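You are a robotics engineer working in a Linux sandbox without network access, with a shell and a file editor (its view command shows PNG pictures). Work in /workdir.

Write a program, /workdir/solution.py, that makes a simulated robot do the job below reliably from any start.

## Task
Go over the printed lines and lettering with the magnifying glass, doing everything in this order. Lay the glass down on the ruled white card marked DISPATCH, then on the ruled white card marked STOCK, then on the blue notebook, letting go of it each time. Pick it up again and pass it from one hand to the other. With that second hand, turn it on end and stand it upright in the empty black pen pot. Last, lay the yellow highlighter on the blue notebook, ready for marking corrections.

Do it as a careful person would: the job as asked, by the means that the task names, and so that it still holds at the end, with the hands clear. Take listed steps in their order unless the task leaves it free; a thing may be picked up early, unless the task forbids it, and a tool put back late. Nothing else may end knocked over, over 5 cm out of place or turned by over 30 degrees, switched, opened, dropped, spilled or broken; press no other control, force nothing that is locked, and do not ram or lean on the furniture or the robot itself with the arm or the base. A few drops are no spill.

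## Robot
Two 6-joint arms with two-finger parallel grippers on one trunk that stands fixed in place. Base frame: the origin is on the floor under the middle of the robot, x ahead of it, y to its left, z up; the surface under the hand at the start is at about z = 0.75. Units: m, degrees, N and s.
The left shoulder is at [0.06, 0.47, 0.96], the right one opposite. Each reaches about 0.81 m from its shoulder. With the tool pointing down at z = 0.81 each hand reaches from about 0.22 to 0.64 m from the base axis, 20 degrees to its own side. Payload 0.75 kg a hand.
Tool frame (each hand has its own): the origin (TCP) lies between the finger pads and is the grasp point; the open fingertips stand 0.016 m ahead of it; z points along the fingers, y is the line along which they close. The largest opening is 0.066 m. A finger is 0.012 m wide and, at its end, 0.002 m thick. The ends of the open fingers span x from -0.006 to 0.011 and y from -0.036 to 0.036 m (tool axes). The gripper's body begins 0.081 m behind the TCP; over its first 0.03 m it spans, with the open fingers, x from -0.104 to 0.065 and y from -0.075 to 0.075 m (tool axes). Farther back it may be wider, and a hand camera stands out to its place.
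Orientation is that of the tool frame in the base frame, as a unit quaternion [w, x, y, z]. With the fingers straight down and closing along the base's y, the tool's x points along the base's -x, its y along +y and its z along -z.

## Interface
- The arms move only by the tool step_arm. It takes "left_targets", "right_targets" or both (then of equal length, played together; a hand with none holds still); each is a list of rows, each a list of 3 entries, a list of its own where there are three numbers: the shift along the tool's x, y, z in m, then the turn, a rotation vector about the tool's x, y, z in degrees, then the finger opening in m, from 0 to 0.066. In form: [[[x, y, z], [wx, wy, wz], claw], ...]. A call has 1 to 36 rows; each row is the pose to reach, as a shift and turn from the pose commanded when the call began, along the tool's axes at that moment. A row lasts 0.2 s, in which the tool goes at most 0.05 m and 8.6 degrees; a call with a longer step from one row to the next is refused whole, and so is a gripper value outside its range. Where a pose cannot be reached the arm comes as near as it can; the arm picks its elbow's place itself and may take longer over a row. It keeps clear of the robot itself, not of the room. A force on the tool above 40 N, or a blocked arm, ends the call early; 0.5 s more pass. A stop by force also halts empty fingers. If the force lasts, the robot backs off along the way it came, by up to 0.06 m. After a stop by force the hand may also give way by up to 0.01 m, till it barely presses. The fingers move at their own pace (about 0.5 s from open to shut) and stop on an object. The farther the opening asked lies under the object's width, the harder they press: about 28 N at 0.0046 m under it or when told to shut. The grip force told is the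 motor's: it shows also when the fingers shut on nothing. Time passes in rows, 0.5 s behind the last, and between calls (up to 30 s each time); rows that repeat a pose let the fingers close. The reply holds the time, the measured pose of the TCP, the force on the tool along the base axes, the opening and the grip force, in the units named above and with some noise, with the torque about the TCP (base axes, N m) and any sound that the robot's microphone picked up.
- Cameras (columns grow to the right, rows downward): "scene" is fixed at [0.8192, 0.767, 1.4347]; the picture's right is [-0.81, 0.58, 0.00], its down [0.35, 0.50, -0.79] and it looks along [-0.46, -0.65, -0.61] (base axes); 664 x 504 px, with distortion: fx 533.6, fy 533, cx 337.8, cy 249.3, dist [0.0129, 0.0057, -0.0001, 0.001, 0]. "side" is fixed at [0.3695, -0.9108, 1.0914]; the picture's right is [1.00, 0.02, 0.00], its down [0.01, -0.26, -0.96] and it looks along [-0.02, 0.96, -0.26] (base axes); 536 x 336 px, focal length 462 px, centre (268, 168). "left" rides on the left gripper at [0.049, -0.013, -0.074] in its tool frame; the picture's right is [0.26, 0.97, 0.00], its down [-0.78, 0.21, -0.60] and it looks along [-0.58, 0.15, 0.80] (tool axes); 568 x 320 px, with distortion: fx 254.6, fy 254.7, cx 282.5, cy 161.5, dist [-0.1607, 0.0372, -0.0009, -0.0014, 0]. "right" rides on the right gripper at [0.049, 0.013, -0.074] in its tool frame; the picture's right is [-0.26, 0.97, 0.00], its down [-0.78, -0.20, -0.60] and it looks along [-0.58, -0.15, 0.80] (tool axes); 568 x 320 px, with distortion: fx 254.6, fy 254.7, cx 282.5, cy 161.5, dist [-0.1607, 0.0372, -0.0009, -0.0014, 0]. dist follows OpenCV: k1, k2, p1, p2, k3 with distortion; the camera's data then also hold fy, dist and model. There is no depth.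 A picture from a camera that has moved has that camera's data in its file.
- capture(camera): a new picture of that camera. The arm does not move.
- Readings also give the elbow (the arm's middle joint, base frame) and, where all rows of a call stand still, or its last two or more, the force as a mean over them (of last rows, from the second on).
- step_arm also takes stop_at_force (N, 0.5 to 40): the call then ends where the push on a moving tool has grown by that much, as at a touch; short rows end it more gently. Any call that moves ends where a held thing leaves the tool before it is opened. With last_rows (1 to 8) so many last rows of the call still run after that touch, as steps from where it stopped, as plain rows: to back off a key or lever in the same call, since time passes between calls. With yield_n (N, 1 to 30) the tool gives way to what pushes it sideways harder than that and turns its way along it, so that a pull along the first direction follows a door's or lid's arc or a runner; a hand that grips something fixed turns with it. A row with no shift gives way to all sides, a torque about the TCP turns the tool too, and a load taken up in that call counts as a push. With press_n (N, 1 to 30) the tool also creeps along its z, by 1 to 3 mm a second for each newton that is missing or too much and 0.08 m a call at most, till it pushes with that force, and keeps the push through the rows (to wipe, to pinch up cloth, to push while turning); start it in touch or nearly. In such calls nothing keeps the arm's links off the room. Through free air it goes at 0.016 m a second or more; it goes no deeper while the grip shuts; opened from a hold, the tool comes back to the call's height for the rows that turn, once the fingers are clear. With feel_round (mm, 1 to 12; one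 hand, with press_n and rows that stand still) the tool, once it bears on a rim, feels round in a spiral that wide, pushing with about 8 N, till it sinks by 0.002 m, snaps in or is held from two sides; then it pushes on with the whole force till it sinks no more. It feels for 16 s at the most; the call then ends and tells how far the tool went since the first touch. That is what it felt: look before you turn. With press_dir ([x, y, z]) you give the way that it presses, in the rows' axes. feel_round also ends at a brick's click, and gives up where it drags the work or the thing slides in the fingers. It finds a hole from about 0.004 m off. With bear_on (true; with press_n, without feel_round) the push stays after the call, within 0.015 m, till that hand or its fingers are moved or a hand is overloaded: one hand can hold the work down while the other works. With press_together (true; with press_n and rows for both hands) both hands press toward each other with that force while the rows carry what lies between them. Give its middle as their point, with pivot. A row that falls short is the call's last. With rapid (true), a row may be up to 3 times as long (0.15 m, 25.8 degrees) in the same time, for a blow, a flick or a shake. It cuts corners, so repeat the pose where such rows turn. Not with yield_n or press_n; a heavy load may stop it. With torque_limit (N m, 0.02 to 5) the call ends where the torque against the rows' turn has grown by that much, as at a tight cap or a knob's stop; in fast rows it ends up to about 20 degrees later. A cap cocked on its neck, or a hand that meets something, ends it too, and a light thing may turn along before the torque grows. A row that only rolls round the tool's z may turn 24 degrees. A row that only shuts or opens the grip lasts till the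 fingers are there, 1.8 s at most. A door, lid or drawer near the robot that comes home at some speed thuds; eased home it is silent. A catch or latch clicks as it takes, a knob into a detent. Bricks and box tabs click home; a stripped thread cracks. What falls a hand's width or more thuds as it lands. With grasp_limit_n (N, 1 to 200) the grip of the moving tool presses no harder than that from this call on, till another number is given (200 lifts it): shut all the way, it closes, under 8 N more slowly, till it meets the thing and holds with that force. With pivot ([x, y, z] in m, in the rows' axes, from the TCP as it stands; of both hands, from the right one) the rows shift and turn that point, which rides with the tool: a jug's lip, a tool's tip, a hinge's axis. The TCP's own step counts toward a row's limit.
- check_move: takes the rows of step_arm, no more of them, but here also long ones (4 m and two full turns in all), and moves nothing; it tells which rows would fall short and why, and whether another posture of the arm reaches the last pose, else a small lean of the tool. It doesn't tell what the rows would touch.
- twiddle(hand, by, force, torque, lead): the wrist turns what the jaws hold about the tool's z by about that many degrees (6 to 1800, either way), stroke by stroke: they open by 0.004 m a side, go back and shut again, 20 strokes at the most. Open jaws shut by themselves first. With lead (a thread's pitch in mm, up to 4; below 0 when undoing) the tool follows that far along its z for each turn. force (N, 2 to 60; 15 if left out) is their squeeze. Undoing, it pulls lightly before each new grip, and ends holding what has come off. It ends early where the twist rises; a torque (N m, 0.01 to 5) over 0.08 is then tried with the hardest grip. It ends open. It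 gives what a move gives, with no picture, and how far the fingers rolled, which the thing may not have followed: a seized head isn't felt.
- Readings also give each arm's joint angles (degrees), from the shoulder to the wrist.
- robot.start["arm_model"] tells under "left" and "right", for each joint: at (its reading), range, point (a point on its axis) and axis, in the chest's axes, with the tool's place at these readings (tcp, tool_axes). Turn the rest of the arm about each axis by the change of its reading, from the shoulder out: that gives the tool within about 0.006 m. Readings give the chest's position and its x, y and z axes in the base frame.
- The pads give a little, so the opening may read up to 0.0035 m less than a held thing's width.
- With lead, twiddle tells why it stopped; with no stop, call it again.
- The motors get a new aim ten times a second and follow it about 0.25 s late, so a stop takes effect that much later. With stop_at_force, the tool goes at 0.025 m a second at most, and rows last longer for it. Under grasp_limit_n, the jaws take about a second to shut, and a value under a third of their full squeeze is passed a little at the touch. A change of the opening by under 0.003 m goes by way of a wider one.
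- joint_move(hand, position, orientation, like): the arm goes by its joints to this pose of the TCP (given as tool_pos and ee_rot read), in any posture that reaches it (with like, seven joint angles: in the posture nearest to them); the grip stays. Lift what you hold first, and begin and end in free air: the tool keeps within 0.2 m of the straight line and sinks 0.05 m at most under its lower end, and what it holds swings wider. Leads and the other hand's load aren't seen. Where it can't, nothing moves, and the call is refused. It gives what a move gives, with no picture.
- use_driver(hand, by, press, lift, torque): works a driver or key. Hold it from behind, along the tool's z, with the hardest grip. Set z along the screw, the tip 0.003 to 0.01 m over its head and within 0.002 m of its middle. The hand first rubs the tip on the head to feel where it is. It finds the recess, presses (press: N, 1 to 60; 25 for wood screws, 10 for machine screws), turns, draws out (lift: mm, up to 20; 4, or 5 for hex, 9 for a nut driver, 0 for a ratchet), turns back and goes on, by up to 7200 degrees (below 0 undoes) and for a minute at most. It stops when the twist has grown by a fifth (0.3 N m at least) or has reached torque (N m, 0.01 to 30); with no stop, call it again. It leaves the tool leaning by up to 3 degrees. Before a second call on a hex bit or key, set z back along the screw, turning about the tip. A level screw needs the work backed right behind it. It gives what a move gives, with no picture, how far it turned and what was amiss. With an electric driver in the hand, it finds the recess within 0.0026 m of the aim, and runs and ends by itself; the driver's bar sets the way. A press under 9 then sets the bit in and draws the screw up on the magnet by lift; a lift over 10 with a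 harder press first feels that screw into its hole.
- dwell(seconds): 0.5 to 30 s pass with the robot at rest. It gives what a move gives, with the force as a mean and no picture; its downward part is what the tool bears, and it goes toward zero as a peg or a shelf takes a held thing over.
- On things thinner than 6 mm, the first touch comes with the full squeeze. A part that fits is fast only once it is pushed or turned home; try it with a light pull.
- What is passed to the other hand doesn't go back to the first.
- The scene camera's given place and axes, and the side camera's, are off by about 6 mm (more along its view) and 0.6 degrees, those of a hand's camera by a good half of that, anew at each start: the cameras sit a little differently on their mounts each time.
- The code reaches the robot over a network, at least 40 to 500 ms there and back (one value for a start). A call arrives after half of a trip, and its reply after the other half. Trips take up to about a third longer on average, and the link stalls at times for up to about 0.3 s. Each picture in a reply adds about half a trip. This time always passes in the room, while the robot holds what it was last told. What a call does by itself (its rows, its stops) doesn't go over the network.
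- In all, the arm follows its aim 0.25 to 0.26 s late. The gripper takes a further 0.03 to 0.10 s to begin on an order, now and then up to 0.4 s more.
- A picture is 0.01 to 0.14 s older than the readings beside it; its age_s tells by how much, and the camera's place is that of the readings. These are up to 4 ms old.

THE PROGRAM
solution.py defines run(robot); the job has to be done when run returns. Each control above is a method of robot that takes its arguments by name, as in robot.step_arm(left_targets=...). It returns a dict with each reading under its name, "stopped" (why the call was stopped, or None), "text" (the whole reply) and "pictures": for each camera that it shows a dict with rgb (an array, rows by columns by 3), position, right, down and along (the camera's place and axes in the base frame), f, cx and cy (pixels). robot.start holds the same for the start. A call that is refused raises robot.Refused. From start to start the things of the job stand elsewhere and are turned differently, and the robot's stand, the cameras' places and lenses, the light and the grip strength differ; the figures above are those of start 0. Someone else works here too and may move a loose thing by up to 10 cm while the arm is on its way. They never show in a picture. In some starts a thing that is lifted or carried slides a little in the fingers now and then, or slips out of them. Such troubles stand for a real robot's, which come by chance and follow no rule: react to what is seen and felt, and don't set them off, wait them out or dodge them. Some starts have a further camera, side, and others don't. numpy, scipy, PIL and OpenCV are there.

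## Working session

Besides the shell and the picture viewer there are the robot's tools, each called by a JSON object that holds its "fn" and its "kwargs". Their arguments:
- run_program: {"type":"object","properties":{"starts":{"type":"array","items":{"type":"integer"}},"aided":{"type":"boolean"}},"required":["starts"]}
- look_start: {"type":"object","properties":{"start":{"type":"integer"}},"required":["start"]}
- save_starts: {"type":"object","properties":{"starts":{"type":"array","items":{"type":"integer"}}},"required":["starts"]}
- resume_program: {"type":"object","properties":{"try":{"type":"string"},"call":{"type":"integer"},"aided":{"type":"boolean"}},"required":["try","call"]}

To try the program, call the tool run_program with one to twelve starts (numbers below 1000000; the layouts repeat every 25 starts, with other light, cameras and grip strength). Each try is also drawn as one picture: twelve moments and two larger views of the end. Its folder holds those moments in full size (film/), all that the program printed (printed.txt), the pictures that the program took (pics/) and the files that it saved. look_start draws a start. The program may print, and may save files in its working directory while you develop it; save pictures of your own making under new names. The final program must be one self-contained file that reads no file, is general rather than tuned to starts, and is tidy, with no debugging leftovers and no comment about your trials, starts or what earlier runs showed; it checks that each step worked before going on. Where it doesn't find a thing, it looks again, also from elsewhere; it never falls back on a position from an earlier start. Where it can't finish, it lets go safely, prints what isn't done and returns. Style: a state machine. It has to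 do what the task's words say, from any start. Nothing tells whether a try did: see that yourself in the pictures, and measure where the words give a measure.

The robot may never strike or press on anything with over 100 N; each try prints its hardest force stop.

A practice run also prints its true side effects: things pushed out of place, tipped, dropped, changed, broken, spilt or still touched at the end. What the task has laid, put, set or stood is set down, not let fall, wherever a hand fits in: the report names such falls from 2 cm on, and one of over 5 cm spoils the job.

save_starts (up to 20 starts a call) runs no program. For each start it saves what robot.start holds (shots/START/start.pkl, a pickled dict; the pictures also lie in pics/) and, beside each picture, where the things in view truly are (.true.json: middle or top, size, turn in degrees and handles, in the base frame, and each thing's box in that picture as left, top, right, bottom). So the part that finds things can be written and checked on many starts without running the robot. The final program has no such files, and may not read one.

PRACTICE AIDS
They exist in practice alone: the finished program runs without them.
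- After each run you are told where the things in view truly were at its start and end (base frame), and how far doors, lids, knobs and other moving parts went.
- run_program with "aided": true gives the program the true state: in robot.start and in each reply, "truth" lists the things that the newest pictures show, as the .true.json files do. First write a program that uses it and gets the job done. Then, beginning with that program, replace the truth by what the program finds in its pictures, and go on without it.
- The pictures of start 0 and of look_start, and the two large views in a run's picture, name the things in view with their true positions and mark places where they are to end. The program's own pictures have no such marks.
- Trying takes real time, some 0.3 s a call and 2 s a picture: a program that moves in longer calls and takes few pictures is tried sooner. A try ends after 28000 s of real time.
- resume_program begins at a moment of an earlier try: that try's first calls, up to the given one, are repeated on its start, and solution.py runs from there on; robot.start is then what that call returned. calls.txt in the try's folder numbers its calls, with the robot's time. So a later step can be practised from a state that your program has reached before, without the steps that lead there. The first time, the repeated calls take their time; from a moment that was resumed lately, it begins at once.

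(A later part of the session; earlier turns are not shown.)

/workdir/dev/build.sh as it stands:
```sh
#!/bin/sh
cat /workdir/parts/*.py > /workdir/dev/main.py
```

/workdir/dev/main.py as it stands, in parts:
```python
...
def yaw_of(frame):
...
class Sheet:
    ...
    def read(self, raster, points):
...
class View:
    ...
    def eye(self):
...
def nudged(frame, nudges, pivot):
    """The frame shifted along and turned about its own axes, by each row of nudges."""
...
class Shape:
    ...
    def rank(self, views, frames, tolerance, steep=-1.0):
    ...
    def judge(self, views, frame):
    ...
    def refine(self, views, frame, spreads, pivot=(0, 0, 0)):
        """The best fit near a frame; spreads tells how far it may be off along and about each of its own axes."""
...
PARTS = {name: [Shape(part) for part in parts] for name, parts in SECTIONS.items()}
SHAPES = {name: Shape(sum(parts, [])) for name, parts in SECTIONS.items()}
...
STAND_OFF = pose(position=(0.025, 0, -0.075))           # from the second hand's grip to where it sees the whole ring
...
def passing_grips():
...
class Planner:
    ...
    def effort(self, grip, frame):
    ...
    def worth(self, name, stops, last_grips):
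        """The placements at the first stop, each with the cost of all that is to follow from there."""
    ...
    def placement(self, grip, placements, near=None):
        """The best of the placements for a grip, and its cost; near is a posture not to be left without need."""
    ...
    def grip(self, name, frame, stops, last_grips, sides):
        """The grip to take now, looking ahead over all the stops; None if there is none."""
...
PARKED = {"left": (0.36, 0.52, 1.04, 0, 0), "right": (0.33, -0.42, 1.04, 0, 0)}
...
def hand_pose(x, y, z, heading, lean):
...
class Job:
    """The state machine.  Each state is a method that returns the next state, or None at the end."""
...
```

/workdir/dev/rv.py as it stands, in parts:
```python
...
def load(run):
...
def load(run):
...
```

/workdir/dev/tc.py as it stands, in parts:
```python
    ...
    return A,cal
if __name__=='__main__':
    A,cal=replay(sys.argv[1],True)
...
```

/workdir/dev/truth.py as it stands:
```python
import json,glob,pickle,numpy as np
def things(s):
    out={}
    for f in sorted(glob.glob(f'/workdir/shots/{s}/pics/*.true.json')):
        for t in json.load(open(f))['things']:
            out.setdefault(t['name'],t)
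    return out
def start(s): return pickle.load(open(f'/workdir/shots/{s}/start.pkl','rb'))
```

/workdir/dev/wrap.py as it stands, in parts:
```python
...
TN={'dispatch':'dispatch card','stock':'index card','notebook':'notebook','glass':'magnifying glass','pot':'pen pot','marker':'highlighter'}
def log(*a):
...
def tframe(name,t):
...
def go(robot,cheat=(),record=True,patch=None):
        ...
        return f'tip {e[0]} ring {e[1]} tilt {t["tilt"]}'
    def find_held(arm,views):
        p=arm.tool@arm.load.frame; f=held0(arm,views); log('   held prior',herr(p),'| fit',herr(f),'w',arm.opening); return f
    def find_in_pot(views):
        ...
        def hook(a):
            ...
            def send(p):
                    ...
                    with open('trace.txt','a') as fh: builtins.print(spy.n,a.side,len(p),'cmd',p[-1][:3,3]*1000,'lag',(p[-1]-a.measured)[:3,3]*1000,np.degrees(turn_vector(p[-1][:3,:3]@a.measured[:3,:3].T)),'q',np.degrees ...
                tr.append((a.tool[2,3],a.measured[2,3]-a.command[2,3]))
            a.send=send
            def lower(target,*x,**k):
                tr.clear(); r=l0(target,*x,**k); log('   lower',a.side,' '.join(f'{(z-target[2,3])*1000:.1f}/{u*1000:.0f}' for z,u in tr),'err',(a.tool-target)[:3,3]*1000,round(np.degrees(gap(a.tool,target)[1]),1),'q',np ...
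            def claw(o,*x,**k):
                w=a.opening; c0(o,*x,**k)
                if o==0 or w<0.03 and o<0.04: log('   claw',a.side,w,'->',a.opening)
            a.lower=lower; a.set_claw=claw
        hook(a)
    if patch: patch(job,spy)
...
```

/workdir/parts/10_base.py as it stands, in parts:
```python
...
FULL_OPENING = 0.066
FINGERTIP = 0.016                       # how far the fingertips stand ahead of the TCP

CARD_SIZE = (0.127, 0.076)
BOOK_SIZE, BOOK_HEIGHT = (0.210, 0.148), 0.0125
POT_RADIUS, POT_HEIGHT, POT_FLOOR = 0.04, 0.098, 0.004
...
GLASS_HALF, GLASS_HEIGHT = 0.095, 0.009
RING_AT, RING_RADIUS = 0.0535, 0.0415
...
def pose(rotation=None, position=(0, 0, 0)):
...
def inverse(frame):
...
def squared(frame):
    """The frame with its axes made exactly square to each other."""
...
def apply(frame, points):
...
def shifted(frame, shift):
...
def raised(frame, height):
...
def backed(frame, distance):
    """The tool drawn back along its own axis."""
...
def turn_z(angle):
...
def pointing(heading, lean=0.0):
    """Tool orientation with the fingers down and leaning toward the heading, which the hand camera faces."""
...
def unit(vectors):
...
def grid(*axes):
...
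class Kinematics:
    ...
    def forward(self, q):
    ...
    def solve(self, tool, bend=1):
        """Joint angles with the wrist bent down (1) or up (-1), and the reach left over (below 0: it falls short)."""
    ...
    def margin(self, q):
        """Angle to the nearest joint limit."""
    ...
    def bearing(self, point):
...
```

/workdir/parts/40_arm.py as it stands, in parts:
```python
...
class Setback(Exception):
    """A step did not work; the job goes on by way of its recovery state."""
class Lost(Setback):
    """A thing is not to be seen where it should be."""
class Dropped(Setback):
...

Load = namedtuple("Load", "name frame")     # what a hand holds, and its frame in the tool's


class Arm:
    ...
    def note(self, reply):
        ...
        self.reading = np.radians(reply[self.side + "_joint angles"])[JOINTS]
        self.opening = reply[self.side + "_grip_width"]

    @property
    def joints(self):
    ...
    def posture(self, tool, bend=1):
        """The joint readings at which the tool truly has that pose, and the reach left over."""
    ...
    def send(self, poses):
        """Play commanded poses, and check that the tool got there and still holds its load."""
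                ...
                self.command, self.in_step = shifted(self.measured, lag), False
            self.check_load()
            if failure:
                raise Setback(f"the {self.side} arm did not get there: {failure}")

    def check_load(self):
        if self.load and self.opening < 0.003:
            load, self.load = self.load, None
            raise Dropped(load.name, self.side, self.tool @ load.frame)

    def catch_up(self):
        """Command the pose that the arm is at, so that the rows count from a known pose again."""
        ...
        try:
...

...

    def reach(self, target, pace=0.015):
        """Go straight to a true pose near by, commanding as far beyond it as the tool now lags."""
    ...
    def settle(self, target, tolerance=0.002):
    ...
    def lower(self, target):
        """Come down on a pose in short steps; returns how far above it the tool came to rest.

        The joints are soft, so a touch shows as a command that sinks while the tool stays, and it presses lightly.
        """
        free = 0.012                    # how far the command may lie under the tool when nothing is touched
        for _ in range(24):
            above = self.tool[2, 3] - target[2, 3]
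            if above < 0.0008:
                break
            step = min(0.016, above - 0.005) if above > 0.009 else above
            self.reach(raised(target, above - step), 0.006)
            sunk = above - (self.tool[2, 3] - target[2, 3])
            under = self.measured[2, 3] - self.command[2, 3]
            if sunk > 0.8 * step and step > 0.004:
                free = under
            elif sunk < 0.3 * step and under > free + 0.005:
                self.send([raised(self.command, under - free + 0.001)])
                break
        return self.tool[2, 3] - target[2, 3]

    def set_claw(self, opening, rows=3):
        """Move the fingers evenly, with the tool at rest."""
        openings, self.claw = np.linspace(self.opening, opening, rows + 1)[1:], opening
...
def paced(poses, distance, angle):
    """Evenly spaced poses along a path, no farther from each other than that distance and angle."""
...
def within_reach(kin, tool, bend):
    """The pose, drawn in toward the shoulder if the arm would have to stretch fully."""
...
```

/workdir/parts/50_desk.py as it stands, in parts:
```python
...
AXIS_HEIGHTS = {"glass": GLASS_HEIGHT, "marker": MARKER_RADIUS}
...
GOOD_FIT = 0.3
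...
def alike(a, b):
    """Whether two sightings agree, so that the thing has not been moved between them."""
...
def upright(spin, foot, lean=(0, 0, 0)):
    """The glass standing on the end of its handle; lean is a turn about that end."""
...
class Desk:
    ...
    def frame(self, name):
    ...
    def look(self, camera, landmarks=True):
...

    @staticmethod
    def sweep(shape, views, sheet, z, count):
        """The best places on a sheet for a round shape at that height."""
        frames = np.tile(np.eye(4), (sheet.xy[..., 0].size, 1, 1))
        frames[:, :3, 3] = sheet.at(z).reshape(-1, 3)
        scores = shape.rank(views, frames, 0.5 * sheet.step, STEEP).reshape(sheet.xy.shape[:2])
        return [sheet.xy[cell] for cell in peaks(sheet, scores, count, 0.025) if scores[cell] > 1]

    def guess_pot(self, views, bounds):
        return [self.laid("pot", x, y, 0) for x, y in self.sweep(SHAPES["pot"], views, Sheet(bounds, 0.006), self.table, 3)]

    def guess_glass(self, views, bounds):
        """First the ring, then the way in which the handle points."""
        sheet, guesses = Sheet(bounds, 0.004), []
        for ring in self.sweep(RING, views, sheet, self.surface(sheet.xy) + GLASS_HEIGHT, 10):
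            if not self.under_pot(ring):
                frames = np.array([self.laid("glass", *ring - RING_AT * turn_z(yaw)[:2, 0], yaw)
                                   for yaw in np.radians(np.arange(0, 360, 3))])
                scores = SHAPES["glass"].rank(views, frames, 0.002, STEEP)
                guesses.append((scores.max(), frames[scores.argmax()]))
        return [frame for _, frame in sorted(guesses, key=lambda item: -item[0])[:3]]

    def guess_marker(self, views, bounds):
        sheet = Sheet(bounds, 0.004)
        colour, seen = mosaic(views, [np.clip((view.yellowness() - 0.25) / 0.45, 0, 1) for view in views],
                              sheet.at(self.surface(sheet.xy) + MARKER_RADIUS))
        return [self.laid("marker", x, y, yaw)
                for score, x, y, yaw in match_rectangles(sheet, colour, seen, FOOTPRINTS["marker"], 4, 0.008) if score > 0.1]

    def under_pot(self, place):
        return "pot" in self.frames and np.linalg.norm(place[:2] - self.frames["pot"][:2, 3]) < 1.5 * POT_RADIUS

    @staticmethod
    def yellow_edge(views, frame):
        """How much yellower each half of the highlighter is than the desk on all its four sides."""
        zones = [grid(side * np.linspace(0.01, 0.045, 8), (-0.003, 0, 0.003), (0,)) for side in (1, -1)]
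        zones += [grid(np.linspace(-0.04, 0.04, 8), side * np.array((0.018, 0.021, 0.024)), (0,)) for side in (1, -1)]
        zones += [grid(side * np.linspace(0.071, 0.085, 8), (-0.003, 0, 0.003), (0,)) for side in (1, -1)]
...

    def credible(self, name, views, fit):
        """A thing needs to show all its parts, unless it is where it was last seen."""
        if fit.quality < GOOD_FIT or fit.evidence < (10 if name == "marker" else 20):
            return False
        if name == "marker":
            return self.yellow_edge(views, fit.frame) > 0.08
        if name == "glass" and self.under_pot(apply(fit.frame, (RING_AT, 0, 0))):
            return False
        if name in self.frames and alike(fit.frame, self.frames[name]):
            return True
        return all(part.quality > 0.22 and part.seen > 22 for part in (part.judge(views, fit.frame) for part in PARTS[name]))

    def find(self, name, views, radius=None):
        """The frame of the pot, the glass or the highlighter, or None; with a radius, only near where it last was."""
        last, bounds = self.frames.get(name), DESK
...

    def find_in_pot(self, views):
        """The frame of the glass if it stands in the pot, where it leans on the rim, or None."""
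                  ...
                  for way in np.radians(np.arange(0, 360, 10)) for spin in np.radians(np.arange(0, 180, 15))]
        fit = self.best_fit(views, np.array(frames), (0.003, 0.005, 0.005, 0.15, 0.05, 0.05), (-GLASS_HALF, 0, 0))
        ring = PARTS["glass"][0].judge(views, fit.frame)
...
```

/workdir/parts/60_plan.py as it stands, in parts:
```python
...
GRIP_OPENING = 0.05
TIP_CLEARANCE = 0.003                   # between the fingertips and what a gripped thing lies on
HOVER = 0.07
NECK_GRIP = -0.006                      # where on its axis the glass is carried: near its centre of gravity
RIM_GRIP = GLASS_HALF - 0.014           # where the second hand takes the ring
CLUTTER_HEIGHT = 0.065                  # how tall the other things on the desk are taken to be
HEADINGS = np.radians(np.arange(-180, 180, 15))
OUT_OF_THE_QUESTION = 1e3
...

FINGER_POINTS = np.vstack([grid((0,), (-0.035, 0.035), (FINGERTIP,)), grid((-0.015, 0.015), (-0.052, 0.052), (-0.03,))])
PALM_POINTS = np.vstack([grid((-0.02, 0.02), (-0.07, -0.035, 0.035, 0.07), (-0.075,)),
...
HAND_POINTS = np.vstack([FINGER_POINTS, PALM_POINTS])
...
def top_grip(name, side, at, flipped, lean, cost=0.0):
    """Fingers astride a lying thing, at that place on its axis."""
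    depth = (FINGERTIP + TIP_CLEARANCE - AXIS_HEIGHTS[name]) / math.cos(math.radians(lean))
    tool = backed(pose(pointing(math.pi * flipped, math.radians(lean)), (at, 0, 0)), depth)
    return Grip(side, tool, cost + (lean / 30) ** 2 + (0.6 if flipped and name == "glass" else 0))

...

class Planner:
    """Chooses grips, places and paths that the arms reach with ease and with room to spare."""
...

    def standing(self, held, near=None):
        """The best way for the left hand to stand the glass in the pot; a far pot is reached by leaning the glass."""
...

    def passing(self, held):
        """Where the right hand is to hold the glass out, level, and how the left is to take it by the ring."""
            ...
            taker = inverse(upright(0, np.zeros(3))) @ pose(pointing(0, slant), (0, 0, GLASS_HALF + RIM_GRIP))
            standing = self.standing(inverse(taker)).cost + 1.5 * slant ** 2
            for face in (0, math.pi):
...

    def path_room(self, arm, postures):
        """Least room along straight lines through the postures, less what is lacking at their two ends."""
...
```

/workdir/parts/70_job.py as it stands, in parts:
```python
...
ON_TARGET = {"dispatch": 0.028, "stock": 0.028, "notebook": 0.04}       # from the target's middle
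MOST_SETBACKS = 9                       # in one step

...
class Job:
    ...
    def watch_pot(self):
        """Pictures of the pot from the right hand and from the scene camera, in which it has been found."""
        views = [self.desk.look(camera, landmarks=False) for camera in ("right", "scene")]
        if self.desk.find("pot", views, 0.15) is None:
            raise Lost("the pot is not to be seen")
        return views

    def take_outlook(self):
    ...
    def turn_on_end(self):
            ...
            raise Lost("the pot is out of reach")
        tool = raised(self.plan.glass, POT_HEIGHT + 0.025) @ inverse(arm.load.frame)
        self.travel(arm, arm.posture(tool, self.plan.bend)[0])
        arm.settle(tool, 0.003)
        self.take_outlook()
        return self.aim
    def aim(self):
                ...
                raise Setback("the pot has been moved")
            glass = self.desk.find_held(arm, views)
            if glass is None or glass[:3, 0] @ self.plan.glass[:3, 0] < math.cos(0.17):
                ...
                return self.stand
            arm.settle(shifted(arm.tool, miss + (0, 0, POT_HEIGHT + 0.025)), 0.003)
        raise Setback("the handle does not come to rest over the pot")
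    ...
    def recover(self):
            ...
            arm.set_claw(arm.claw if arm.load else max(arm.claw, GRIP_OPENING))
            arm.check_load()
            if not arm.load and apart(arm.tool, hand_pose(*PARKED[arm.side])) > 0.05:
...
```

```bash
cd /workdir; python - <<'E'
p='parts/40_arm.py'; s=open(p).read()
a=s.index("    def catch_up(self"); b=s.index("    def reach(self")
s=s[:a]+'''    def jump(self, tool, q):
        """Go to an absolute pose by the joints, in the posture nearest to q; returns whether the robot found a way."""
        x, y, z, w = Rotation.from_matrix(tool[:3, :3]).as_quat()
        try:
            reply = self.robot.joint_move(hand=self.side, position=tool[:3, 3].tolist(), orientation=[w, x, y, z],
                                          like=np.degrees(np.insert(q, 2, 0)).tolist())
        except self.robot.Refused:
            return False
        self.note(reply)
        self.command, self.in_step = (self.measured, False) if reply["stopped"] else (tool, True)
        self.check(reply["stopped"])
        return True

    def swing(self, goal):
        """Go to a posture along a straight line in the joints, leading those that lift the arm by their friction."""
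        if not self.in_step:
            self.jump(self.measured, self.reading)
        lead = np.where(np.abs(goal - self.reading) < 0.02, 0.5, goal < self.reading) * LIFTING_LAG
        line = np.linspace(self.reading, goal, 25)[1:] - lead
        if np.abs(line[:, 4]).min() < 0.15 and self.jump(self.kin.forward(line[-1]), line[-1]):
            return                      # rows are only the second choice where the wrist is straight
        pace = (0.026, 0.10) if self.load else (0.04, 0.125)
        self.send(paced([self.command] + [self.kin.forward(q) for q in line], *pace))

'''+s[b:]
s=s.replace('''            self.check_load()
            if failure:
                raise Setback(f"the {self.side} arm did not get there: {failure}")

    def check_load(self):
        if self.load and self.opening < 0.003:
            load, self.load = self.load, None
            raise Dropped(load.name, self.side, self.tool @ load.frame)
''','''            self.check(failure)

    def check(self, failure=None):
        if self.load and self.opening < 0.003:
            load, self.load = self.load, None
            raise Dropped(load.name, self.side, self.tool @ load.frame)
        if failure:
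            raise Setback(f"the {self.side} arm did not get there: {failure}")
''')
s=s.replace('''Load = namedtuple("Load", "name frame")     # what a hand holds, and its frame in the tool's
''','''Load = namedtuple("Load", "name frame")     # what a hand holds, and its frame in the tool's
LIFTING_LAG = np.radians((0, 2.4, 1.1, 0, 0, 0))    # how far the joints stay behind while they lift the arm
''')
s=s.replace('''        self.opening = reply[self.side + "_grip_width"]
''','''        self.opening = reply[self.side + "_grip_width"]
        self.support = reply[self.side + "_contact_force"][2]
''')
a=s.index('        """Come down on a pose in short steps'); b=s.index("    def set_claw")
s=s[:a]+'''        """Come down on a pose in short steps; returns how far above it the tool came to rest.

        A touch shows as a tool that stays while the upward force grows beyond what friction gives in free air.
        """
        friction, free = 6.0, self.command
        for _ in range(24):
            above = self.tool[2, 3] - target[2, 3]
            if above < 0.001:
                break
            step = min(0.016, above - 0.005) if above > 0.009 else above
            self.reach(raised(target, above - step), 0.006)
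            sunk = above - (self.tool[2, 3] - target[2, 3])
            if sunk > 0.8 * step and step > 0.004:
                friction = min(max(friction, self.support), friction + 2)
            if self.support < friction + 2:
                free = self.command
            elif sunk < 0.3 * step and self.support > friction + 4.5:
                self.send([raised(self.command, min(free[2, 3] - self.command[2, 3], under(self) + 0.002))])
                break
        return self.tool[2, 3] - target[2, 3]

'''.replace("min(free[2, 3] - self.command[2, 3], under(self) + 0.002)","np.clip(self.measured[2, 3] - self.command[2, 3] + 0.002, 0.003, 0.01)").replace('''        friction, free = 6.0, self.command
''','''        friction = 6.0
''').replace('''            if self.support < friction + 2:
                free = self.command
            elif sunk''','''            elif sunk''')+s[b:]
open(p,'w').write(s)

p='parts/60_plan.py'; s=open(p).read()
s=s.replace("TIP_CLEARANCE = 0.003 ","TIP_CLEARANCE = 0.0035")
s=s.replace('''    depth = (FINGERTIP + TIP_CLEARANCE - AXIS_HEIGHTS[name]) / math.cos(math.radians(lean))
    tool = backed(pose(pointing(math.pi * flipped, math.radians(lean)), (at, 0, 0)), depth)
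''','''    rotation = pointing(math.pi * flipped, math.radians(lean))
    lowest = min(rotation[2] @ (x, 0, FINGERTIP) for x in FINGER_EDGES)
    tool = backed(pose(rotation, (at, 0, 0)), (lowest - TIP_CLEARANCE + AXIS_HEIGHTS[name]) / rotation[2, 2])
''')
s=s.replace("RIM_GRIP = GLASS_HALF - 0.014 ","RIM_GRIP = GLASS_HALF - 0.018 ")
s=s.replace('''HEADINGS =''','''OVER_POT = POT_HEIGHT + 0.03            # how far the glass is lifted to get it over the rim
HEADINGS =''',1)
a=s.index("    def standing(self"); b=s.index("    def passing(self")
s=s[:a]+'''    def standing(self, held, near):
        """The best way for the left hand to stand the glass in the pot, coming from that posture.

        A far pot is reached by leaning the glass; the lens should face the right hand, whose camera is to watch it.
        """
        arm, floor = self.arms["left"], self.desk.frame("pot")[:3, 3] + (0, 0, POT_FLOOR)
        outward, across, _ = turn_z(arm.kin.bearing(floor)).T
        sight = unit(floor - (0.36, 0.0, floor[2]))
        options = []
        for spin, bend, lean in itertools.product(HEADINGS, (1, -1), (0.0, 0.22)):
            glass = upright(spin, floor + 0.045 * lean * outward, -lean * across)
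            tool = glass @ inverse(held)
            cost = (self.strain(arm, tool, bend, OVER_POT - 0.01, fingers=False) + 12 * lean + (bend * near[4] < 0)
                    + 0.3 * np.abs(arm.posture(tool, bend)[0] - near).max() + 2 * (1 - abs(glass[:3, 2] @ sight)))
            options.append(Stance(cost, bend, glass))
        return min(options, key=lambda option: option.cost)

'''+s[b:]
s=s.replace("standing = self.standing(inverse(taker)).cost + 1.5 * slant ** 2","standing = self.standing(inverse(taker), TAKING_POSTURE).cost + 1.5 * slant ** 2")
s=s.replace('''FINGER_POINTS =''','''TAKING_POSTURE = np.radians((35, 33, 112, -55, -65, 115))   # roughly the second hand's joints at the pass

FINGER_POINTS =''',1)
a=s.index("    def path_room(self")
s=s[:a]+'''    @staticmethod
    def hand_with_load(arm):
        return np.vstack([HAND_POINTS, apply(arm.load.frame, OUTLINES[arm.load.name])]) if arm.load else HAND_POINTS

    def path_room(self, arm, postures):
        """Least room along straight lines through the postures, less what is lacking at their two ends."""
        other = self.arms["left" if arm.side == "right" else "right"]
        obstacle, hand = self.body(other, other.reading), self.hand_with_load(arm)
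        rooms = []
        for q in np.vstack([np.linspace(a, b, 3 + int(12 * np.abs(b - a).max())) for a, b in zip(postures, postures[1:])]):
            points = self.body(arm, q, hand)
            rooms.append((self.room(points), points[:, 2].min() - self.desk.table - 0.015,
                          self.room_from_clutter(points) + 0.005, nearest(points, obstacle) - 0.03))
        rooms = np.array(rooms)
        return (rooms.min(0) - np.minimum(0.035, rooms[[0, -1]].min(0) - 0.004)).min()

    def route(self, arm, goal):
        """Postures that lead to the goal: straight there if that is free, else higher up, or by a detour."""
        def lifted(q, height, shift):
            tool, bend = arm.kin.forward(q), 1 if q[4] >= 0 else -1
            lift = max(0.0, self.desk.table + height - apply(tool, self.hand_with_load(arm))[:, 2].min())
            via = arm.kin.solve(within_reach(arm.kin, raised(shifted(tool, shift), lift), bend), bend)[0]
            usable = arm.kin.margin(via) > 0.02 and abs(via[4]) > 0.25 and 0.01 < np.abs(via - q).max() < 1.5
            return [via] if usable else []

        start, here, ahead = arm.reading, np.zeros(3), np.array((0.055, 0, 0))
        before = 0.11 * unit((arm.kin.forward(start) - arm.kin.forward(goal))[:3, 3] * (1, 1, 0))
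        detours = [(0.0, here, here)] + [(height, *shifts) for height in (0.10, 0.14, 0.19, 0.25, 0.31)
                                         for shifts in ((here, here), (ahead, ahead), (here, before))]
        best = (-math.inf, None)
        for height, first, last in detours:
            route = with_wrist_flips([start, *lifted(start, height, first), *lifted(goal, height, last), goal])
            best = max(best, (self.path_room(arm, route), route), key=lambda item: item[0])
            if best[0] > 0:
                break
        return best[1][1:]
'''
s=s.replace('''class Planner:''','''def with_wrist_flips(postures):
    """The postures, with two more wherever the wrist has to bend the other way, so that it does so on its own."""
    result = postures[:1]
    for a, b in zip(postures, postures[1:]):
        if a[4] * b[4] < 0:
            straight = a + (b - a) * a[4] / (a[4] - b[4])
            result += [straight + np.eye(6)[4] * math.copysign(min(abs(q[4]), 0.35), q[4]) for q in (a, b)]
        result.append(b)
    return result


class Planner:''')
open(p,'w').write(s)

p='parts/10_base.py'; s=open(p).read()
s=s.replace('''of the TCP
''','''of the TCP
FINGER_EDGES = (-0.006, 0.011)          # and how far they span along the tool's x
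''',1)
open(p,'w').write(s)

p='parts/50_desk.py'; s=open(p).read()
a=s.index("    @staticmethod\n    def best_fit"); b=s.index("    def find_in_pot")
s=s[:a]+'''    @staticmethod
    def best_fit(views, frames, doubts, spreads, pivot):
        """The best fit of the glass near any of the frames; doubts are the odds against each of them."""
        scores = SHAPES["glass"].rank(views, frames, 0.003) - doubts
        fits = [(SHAPES["glass"].refine(views, frames[index], spreads, pivot), doubts[index])
                for index in np.argsort(-scores)[:16:5]]
        return max(fits, key=lambda item: item[0].evidence - item[1])[0]

    def find_held(self, arm, views, slides=(0.0,)):
        """The frame of the glass in a hand, or None: it may have slid, or swung about the line between the pads."""
        pivot, closing = inverse(arm.load.frame)[:3, 3], np.abs(arm.load.frame[1, :3])
        slide, swing = grid(slides, np.linspace(-0.7, 0.7, 41)).T
        nudges = np.c_[np.outer(slide, (1, 0, 0)), np.outer(swing, closing)]
        fit = self.best_fit(views, nudged(arm.tool @ arm.load.frame, nudges, pivot), 150 * abs(slide) + 20 * abs(swing),
                            (0.003, 0.005, 0.005, *(0.025 + 0.04 * closing)), pivot)
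        if fit.quality < GOOD_FIT - 0.08 or fit.evidence < 15:
            return None
        arm.load = arm.load._replace(frame=squared(inverse(arm.tool) @ fit.frame))
        return fit.frame

'''+s[b:]
s=s.replace('''        fit = self.best_fit(views, np.array(frames), (0.003''','''        fit = self.best_fit(views, np.array(frames), np.zeros(len(frames)), (0.003''')
a=s.index("    def credible"); b=s.index("    def find(self")
s=s[:a]+'''    def credible(self, name, views, fit):
        """A thing needs to show all its parts; where it was last seen, one clear picture of it will do."""
        known = name in self.frames and alike(fit.frame, self.frames[name])
        fits = [fit] + [SHAPES[name].judge([view], fit.frame) for view in views if known]
        if not any(each.quality > GOOD_FIT and each.evidence > (10 if name == "marker" else 20) for each in fits):
            return False
        if name == "marker":
            return self.yellow_edge(views, fit.frame) > 0.08
        if name == "glass" and self.under_pot(apply(fit.frame, (RING_AT, 0, 0))):
            return False
        parts = (part.judge(views, fit.frame) for part in PARTS[name])
        return known or all(part.quality > 0.22 and part.seen > 22 for part in parts)

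'''+s[b:]
open(p,'w').write(s)

p='parts/70_job.py'; s=open(p).read()
s=s.replace("arm.check_load()","arm.check()")
s=s.replace('''        """Pictures of the pot from the right hand and from the scene camera, in which it has been found."""
        views = [self.desk.look(camera, landmarks=False) for camera in ("right", "scene")]
        if self.desk.find("pot", views, 0.15) is None:
            raise Lost("the pot is not to be seen")
        return views
''','''        """Find the pot with all cameras; returns the pictures that show it from the side."""
        views = [self.desk.look(camera, landmarks=False) for camera in ("left", "right", "scene")]
        if self.desk.find("pot", views, 0.15) is None:
            raise Lost("the pot is not to be seen")
        return views[1:]
''')
s=s.replace('''        tool = raised(self.plan.glass, POT_HEIGHT + 0.025) @ inverse(arm.load.frame)
        self.travel(arm, arm.posture(tool, self.plan.bend)[0])
        arm.settle(tool, 0.003)
''','''        tool = within_reach(arm.kin, raised(self.plan.glass, OVER_POT + 0.02) @ inverse(arm.load.frame), self.plan.bend)
        self.travel(arm, arm.posture(tool, self.plan.bend)[0])
''')
s=s.replace("glass = self.desk.find_held(arm, views)","glass = self.desk.find_held(arm, views, SLIDES)")
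s=s.replace("miss + (0, 0, POT_HEIGHT + 0.025)","miss + (0, 0, OVER_POT)")
s=s.replace("MOST_SETBACKS = 9 ","SLIDES = np.linspace(-0.02, 0.02, 11)   # how far the glass may have slid between the pads\nMOST_SETBACKS = 9 ")
open(p,'w').write(s)
p='dev/wrap.py'; s=open(p).read()
s=s.replace("def find_held(arm,views):\n        p=arm.tool@arm.load.frame; f=held0(arm,views);","def find_held(arm,views,*a):\n        p=arm.tool@arm.load.frame; f=held0(arm,views,*a);")
s=s.replace("tr.append((a.tool[2,3],a.measured[2,3]-a.command[2,3]))","tr.append((a.tool[2,3],a.support/1000))")
s=s.replace("            a.send=send\n","""            a.send=send
            j0=a.jump
            def jump(t,q):
                r=j0(t,q)
                if not r: log('   text: jump refused',a.side,np.degrees(a.reading),np.degrees(q))
                return r
            a.jump=jump
""")
open(p,'w').write(s)
E
sh dev/build.sh; sed -n '/def lower/,/def set_claw/p' parts/40_arm.py; cat dev/tplan.py
```

```text
    def lower(self, target):
        """Come down on a pose in short steps; returns how far above it the tool came to rest.

        A touch shows as a tool that stays while the upward force grows beyond what friction gives in free air.
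        """
        friction = 6.0
        for _ in range(24):
            above = self.tool[2, 3] - target[2, 3]
            if above < 0.001:
                break
            step = min(0.016, above - 0.005) if above > 0.009 else above
            self.reach(raised(target, above - step), 0.006)
            sunk = above - (self.tool[2, 3] - target[2, 3])
            if sunk > 0.8 * step and step > 0.004:
                friction = min(max(friction, self.support), friction + 2)
            elif sunk < 0.3 * step and self.support > friction + 4.5:
                self.send([raised(self.command, np.clip(self.measured[2, 3] - self.command[2, 3] + 0.002, 0.003, 0.01))])
                break
        return self.tool[2, 3] - target[2, 3]

    def set_claw(self, opening, rows=3):
from off import *
from wrap import tframe,TN
import wrap
class Rb: pass
class D:
    table=0.75; glass_in_pot=False
    def frame(s,n): return s.f.get(n)
    def clutter(s,*a): return 0
for s in map(int,sys.argv[1:]):
    r=Rb(); r.start=start(s); cal=Calibration(); arms={k:Arm(r,k,cal) for k in('left','right')}; T=things(s); d=D(); d.f={n:tframe(n,T[TN[n]]) for n in TN}
    d.f['notebook'][2,3]=0.7625
    P=Planner(arms,d); f=d.f['glass']; stops=['dispatch','stock','notebook']; t=time.time(); out=[]
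    while True:
        g=P.grip('glass',f,stops,passing_grips(),('left','right'))
        if g is None: out.append('NONE'); break
        out.append(f"{g.side[0]}{'f' if g.tool[1,1]<0 else ''}{round(np.degrees(np.arcsin(g.tool[0,2]*g.tool[1,1])))}({P.effort(g,f):.1f}")
        if not stops: break
        f=P.placement(g,P.worth('glass',stops,passing_grips()))[1]; out[-1]+=f",{P.effort(g,f):.1f})"; stops=stops[1:]
    t1=time.time()-t; p=P.passing(inverse(g.tool)); h=inverse(p.taker)@p.glass
    gm=P.grip('marker',d.f['marker'],['notebook'],[],('left','right'))
    print(s,*out,'pass',p.glass[:2,3],round(np.degrees(yaw_of(p.glass))),'phi',round(np.degrees(np.arccos(-h[2,0]))),np.degrees(arms['left'].posture(p.taker,-1)[0]).round().astype(int),np.round(P.standing(h),1),gm and round(P.effort(gm,d.f['marker']),1),f'{t1:.1f} {time.time()-t-t1:.1f}')
```

```bash
cd /workdir; sed -i 's/            elif sunk < 0.3 \* step and self.support > friction + 4.5:/            elif self.support > friction + 4.5:/' parts/40_arm.py; sh dev/build.sh; cd dev; cat off.py; cat > tplan.py <<'E'
from off import *
from wrap import tframe,TN
class Rb: pass
def mk(s):
    r=Rb(); r.start=start(s); job=Job(r); T=things(s); cal=job.calibration; cal.known=set(cal.SIZES)
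    for n in TN:
        f=tframe(n,T[TN[n]])
        if n in cal.SIZES: cal.mean[cal.slots[n]]=(*f[:2,3],yaw_of(f))
        else: job.desk.frames[n]=f
    return job
def put(a,q): a.reading=q; a.measured=a.kin.forward(q)
if __name__=='__main__':
  for s in map(int,sys.argv[1:]):
    job=mk(s); P=job.planner; d=job.desk; arms=job.arms; L,R=job.left,job.right
    for a in arms.values(): put(a,a.posture(hand_pose(*PARKED[a.side]))[0])
    f=d.frame('glass'); stops=['dispatch','stock','notebook']; t=time.time(); out=[]
    while True:
        g=P.grip('glass',f,stops,passing_grips(),('left','right'))
        if g is None: out.append('NONE'); break
        out.append(f"{g.side[0]}{'f' if g.tool[1,1]<0 else ''}{round(np.degrees(np.arcsin(g.tool[0,2]*g.tool[1,1])))}({P.effort(g,f):.1f}")
        if not stops: break
        f=P.placement(g,P.worth('glass',stops,passing_grips()))[1]; out[-1]+=f",{P.effort(g,f):.1f})"; stops=stops[1:]
    t1=time.time()-t; p=P.passing(inverse(g.tool)); 
    put(R,R.posture(p.glass@g.tool)[0]); R.load=Load('glass',inverse(g.tool))
    q=L.posture(p.glass@p.taker@STAND_OFF,-1)[0]; r0=P.route(L,q); m0=P.path_room(L,[L.reading]+r0)
    R.load=None; put(R,R.posture(hand_pose(*PARKED['right']))[0]); put(L,L.posture(p.glass@p.taker,-1)[0]); L.load=Load('glass',inverse(p.taker))
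    st=P.standing(L.load.frame,L.reading); tool=within_reach(L.kin,raised(st.glass,OVER_POT+0.02)@p.taker,st.bend); q=L.posture(tool,st.bend)[0]; r=P.route(L,q)
    gm=P.grip('marker',d.frame('marker'),['notebook'],[],('left','right'))
    print(s,*out,'pass',p.glass[:2,3],round(np.degrees(yaw_of(p.glass))),'slant',round(np.degrees(np.arccos(-p.taker[0,2]))),f'r{len(r0)} {m0*1000:.0f}','stand',round(st.cost,1),st.bend,'lean',round(np.degrees(np.arccos(st.glass[2,0]))),'n',st.glass[:2,2].round(1),f'r{len(r)} {P.path_room(L,[L.reading]+r)*1000:.0f}',gm and round(P.effort(gm,d.frame('marker')),1),f'{t1:.1f} {time.time()-t-t1:.1f}')
E
python tplan.py $(seq 0 24)
```

```text
from main import *
import pickle,time,sys
from truth import things,start
np.set_printoptions(suppress=True,linewidth=200,precision=2)
class FakeArm:
    def __init__(s,st,side,cal):
        s.kin=Kinematics(st,side); s.side=side; s.cal=cal; s.reading=np.radians(st[side+'_joint angles'])[JOINTS]; s.opening=st[side+'_grip_width']
    @property
    def joints(s): return s.reading+s.cal.offsets(s.side)
TN={'dispatch':'dispatch card','stock':'index card','notebook':'notebook'}
def err(cal,T,n):
    f=cal.frame(n); t=T[TN[n]]
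    if f is None: return None
    return np.r_[(f[:2,3]-t['centre'][:2])*1000,np.degrees(wrapped(yaw_of(f)-np.radians(t['yaw']+(90 if n=='notebook' else 0)),np.pi))].round(1)
0 l12(0.0,0.0) l12(0.0,0.0) l36(0.0,0.4) r0(0.0 pass [ 0.4 -0. ] 60 slant 40 r3 14 stand 0.5 -1 lean 0 n [-0.7 -0.7] r1 9 0.5 1.5 0.5
1 l12(0.2,0.4) l12(0.4,0.0) l36(0.1,0.7) r0(0.0 pass [ 0.4 -0. ] 60 slant 40 r3 14 stand 0.5 -1 lean 0 n [-0.7 -0.7] r1 8 0.2 2.1 1.0
2 l0(2.6,0.0) l12(0.0,0.1) l36(0.0,1.1) r0(0.0 pass [ 0.4 -0. ] 60 slant 55 r3 11 stand 0.5 -1 lean 0 n [-0.9 -0.5] r1 10 0.0 1.5 0.5Traceback (most recent call last):
  File "/workdir/dev/tplan.py", line 23, in <module>
    t1=time.time()-t; p=P.passing(inverse(g.tool));
                                          ^^^^^^
AttributeError: 'NoneType' object has no attribute 'tool'
```

```bash
cd /workdir/dev; python - <<'E'
s=open('tplan.py').read()
s=s.replace("        if g is None: out","        if g is None: stops=['desk']+stops; out.append('DESK'); g=P.grip('glass',f,stops,passing_grips(),('left','right'))\n        if g is None: out")
open('tplan.py','w').write(s)
E
python tplan.py $(seq 3 24); grep -E "grip " ../runs/015_start3/log.txt
```

```text
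3 l-30(0.3,0.8) l-30(0.8,0.1) DESK l0(0.0,0.0) r12(0.0,0.0) r0(0.0 pass [ 0.4 -0. ] 60 slant 40 r3 14 stand 0.5 -1 lean 0 n [-0.7 -0.7] r1 8 0.0 1.6 0.4
4 l0(0.0,0.0) l12(0.0,0.1) l36(0.0,0.3) r0(0.0 pass [ 0.4 -0. ] 60 slant 40 r3 14 stand 0.6 -1 lean 0 n [-0.5 -0.9] r1 6 0.2 1.4 0.3
5 l12(0.0,0.0) l12(0.0,0.4) l36(0.5,0.6) r0(0.2 pass [ 0.4 -0. ] 60 slant 40 r3 14 stand 0.8 -1 lean 0 n [-0.7 -0.7] r1 11 0.0 1.5 0.6
6 l12(0.7,0.6) l24(0.0,0.0) l24(0.0,0.0) r0(0.0 pass [ 0.4 -0. ] 60 slant 40 r3 14 stand 0.6 -1 lean 0 n [-0.7 -0.7] r1 7 0.1 1.5 0.6
7 l0(0.1,0.1) l0(0.1,0.0) l36(0.0,1.2) r0(0.0 pass [ 0.4 -0. ] 60 slant 40 r3 14 stand 0.5 -1 lean 0 n [-0.7 -0.7] r1 9 0.1 1.6 0.5
8 l12(0.0,0.0) l12(0.0,0.0) l12(0.0,0.0) r0(0.0 pass [ 0.4 -0. ] 60 slant 40 r3 7 stand 0.6 -1 lean 0 n [-0.7 -0.7] r1 8 0.0 1.8 0.7
9 l12(0.0,0.2) l12(0.2,0.0) l24(0.0,0.0) r0(0.0 pass [ 0.4 -0. ] 60 slant 40 r5 14 stand 0.7 -1 lean 0 n [-0.7 -0.7] r1 10 0.0 1.3 0.5
10 l0(0.0,0.0) l24(0.0,0.3) l24(0.3,0.1) r0(0.0 pass [ 0.4 -0. ] 60 slant 40 r3 5 stand 0.7 -1 lean 0 n [-0.7 -0.7] r1 10 0.0 1.5 0.5
11 l0(0.0,0.0) l12(0.0,0.3) l24(0.0,0.1) r0(0.0 pass [ 0.4 -0. ] 60 slant 40 r3 14 stand 0.5 -1 lean 0 n [-0.7 -0.7] r1 9 0.2 1.5 0.5
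12 l-15(0.0,0.4) l-15(0.4,0.0) l-15(0.0,0.1) r0(0.0 pass [ 0.4 -0. ] 60 slant 40 r3 14 stand 0.7 -1 lean 0 n [-0.7 -0.7] r1 8 0.0 1.4 0.4
13 l-15(0.0,0.2) l-15(0.2,1.0) l36(0.0,1.7) r0(0.0 pass [ 0.4 -0. ] 60 slant 40 r3 1 stand 1.0 -1 lean 0 n [-0.9 -0.5] r1 10 0.0 1.2 0.5
14 l0(0.1,0.0) l0(0.0,0.1) l24(0.0,0.3) r0(0.0 pass [ 0.4 -0. ] 60 slant 40 r5 14 stand 0.7 -1 lean 0 n [-0.7 -0.7] r1 11 0.1 1.5 0.5
15 l24(0.7,0.2) l24(0.2,0.0) l24(0.0,0.3) r0(0.2 pass [ 0.4 -0. ] 60 slant 40 r3 14 stand 0.5 -1 lean 0 n [-0.7 -0.7] r1 6 0.2 1.3 0.4
16 l-30(0.3,0.1) l-30(0.1,0.1) r12(0.1,0.0) r0(0.0 pass [ 0.4 -0. ] 60 slant 40 r3 7 stand 0.6 -1 lean 0 n [-0.7 -0.7] r1 9 0.0 1.2 0.6
17 l12(0.5,0.2) l12(0.2,0.0) l36(0.0,0.4) r0(0.0 pass [ 0.4 -0. ] 60 slant 40 r3 3 stand 0.7 -1 lean 0 n [-0.7 -0.7] r1 10 0.0 1.3 0.4
18 l24(0.0,0.9) l24(0.9,0.0) l36(0.0,1.0) r0(0.0 pass [ 0.4 -0. ] 60 slant 55 r3 11 stand 1.3 -1 lean 0 n [-0.5 -0.9] r1 7 0.1 1.0 0.3
19 l0(0.0,0.0) l24(0.0,0.0) l24(0.0,0.2) r0(0.0 pass [ 0.4 -0. ] 60 slant 40 r5 1 stand 0.6 -1 lean 0 n [-0.5 -0.9] r1 8 0.1 1.6 0.6
20 l0(0.0,0.0) l12(0.0,0.3) l24(0.0,0.3) r0(0.0 pass [ 0.4 -0. ] 60 slant 40 r5 14 stand 0.6 -1 lean 0 n [-0.7 -0.7] r1 11 0.3 1.7 0.6
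21 l0(0.0,0.0) l24(0.0,0.6) l36(0.0,0.3) r0(0.0 pass [ 0.4 -0. ] 60 slant 40 r3 13 stand 0.6 -1 lean 0 n [-0.7 -0.7] r1 7 0.0 1.5 0.5
22 l-30(0.8,1.3) l-30(1.3,0.0) l36(0.0,1.1) r0(0.0 pass [ 0.4 -0. ] 60 slant 40 r3 14 stand 0.5 -1 lean 0 n [-0.7 -0.7] r1 8 0.1 1.1 0.4
23 l0(0.0,0.1) l0(0.1,0.2) l24(0.0,0.2) r0(0.0 pass [ 0.4 -0. ] 60 slant 40 r3 14 stand 0.5 -1 lean 0 n [-0.5 -0.9] r1 8 0.0 1.3 0.5
24 l0(0.0,0.0) l24(0.0,0.1) l36(0.0,0.9) r0(0.0 pass [ 0.4 -0. ] 60 slant 40 r3 14 stand 0.6 -1 lean 0 n [-0.7 -0.7] r1 7 0.0 1.4 0.4
choose_grip done=0 call=30 t=97 cpu=55
   grip left [-50.    0.  -86.6] 1 ['dispatch', 'stock', 'notebook']
choose_grip done=1 call=61 t=160 cpu=64
   grip left [-50.    0.  -86.6] 1 ['stock', 'notebook']
choose_grip done=2 call=86 t=204 cpu=73
   grip left [   0.    0. -100.] 1 ['desk', 'notebook']
choose_grip done=2 call=111 t=248 cpu=83
   grip right [-25.9   0.  -96.6] 1 ['notebook']
choose_grip done=3 call=139 t=297 cpu=91
   grip right [   0.    0. -100.] 1 []
choose_grip done=4 call=209 t=410 cpu=110
   grip right [  -0.    0. -100.] -1 ['notebook']
```

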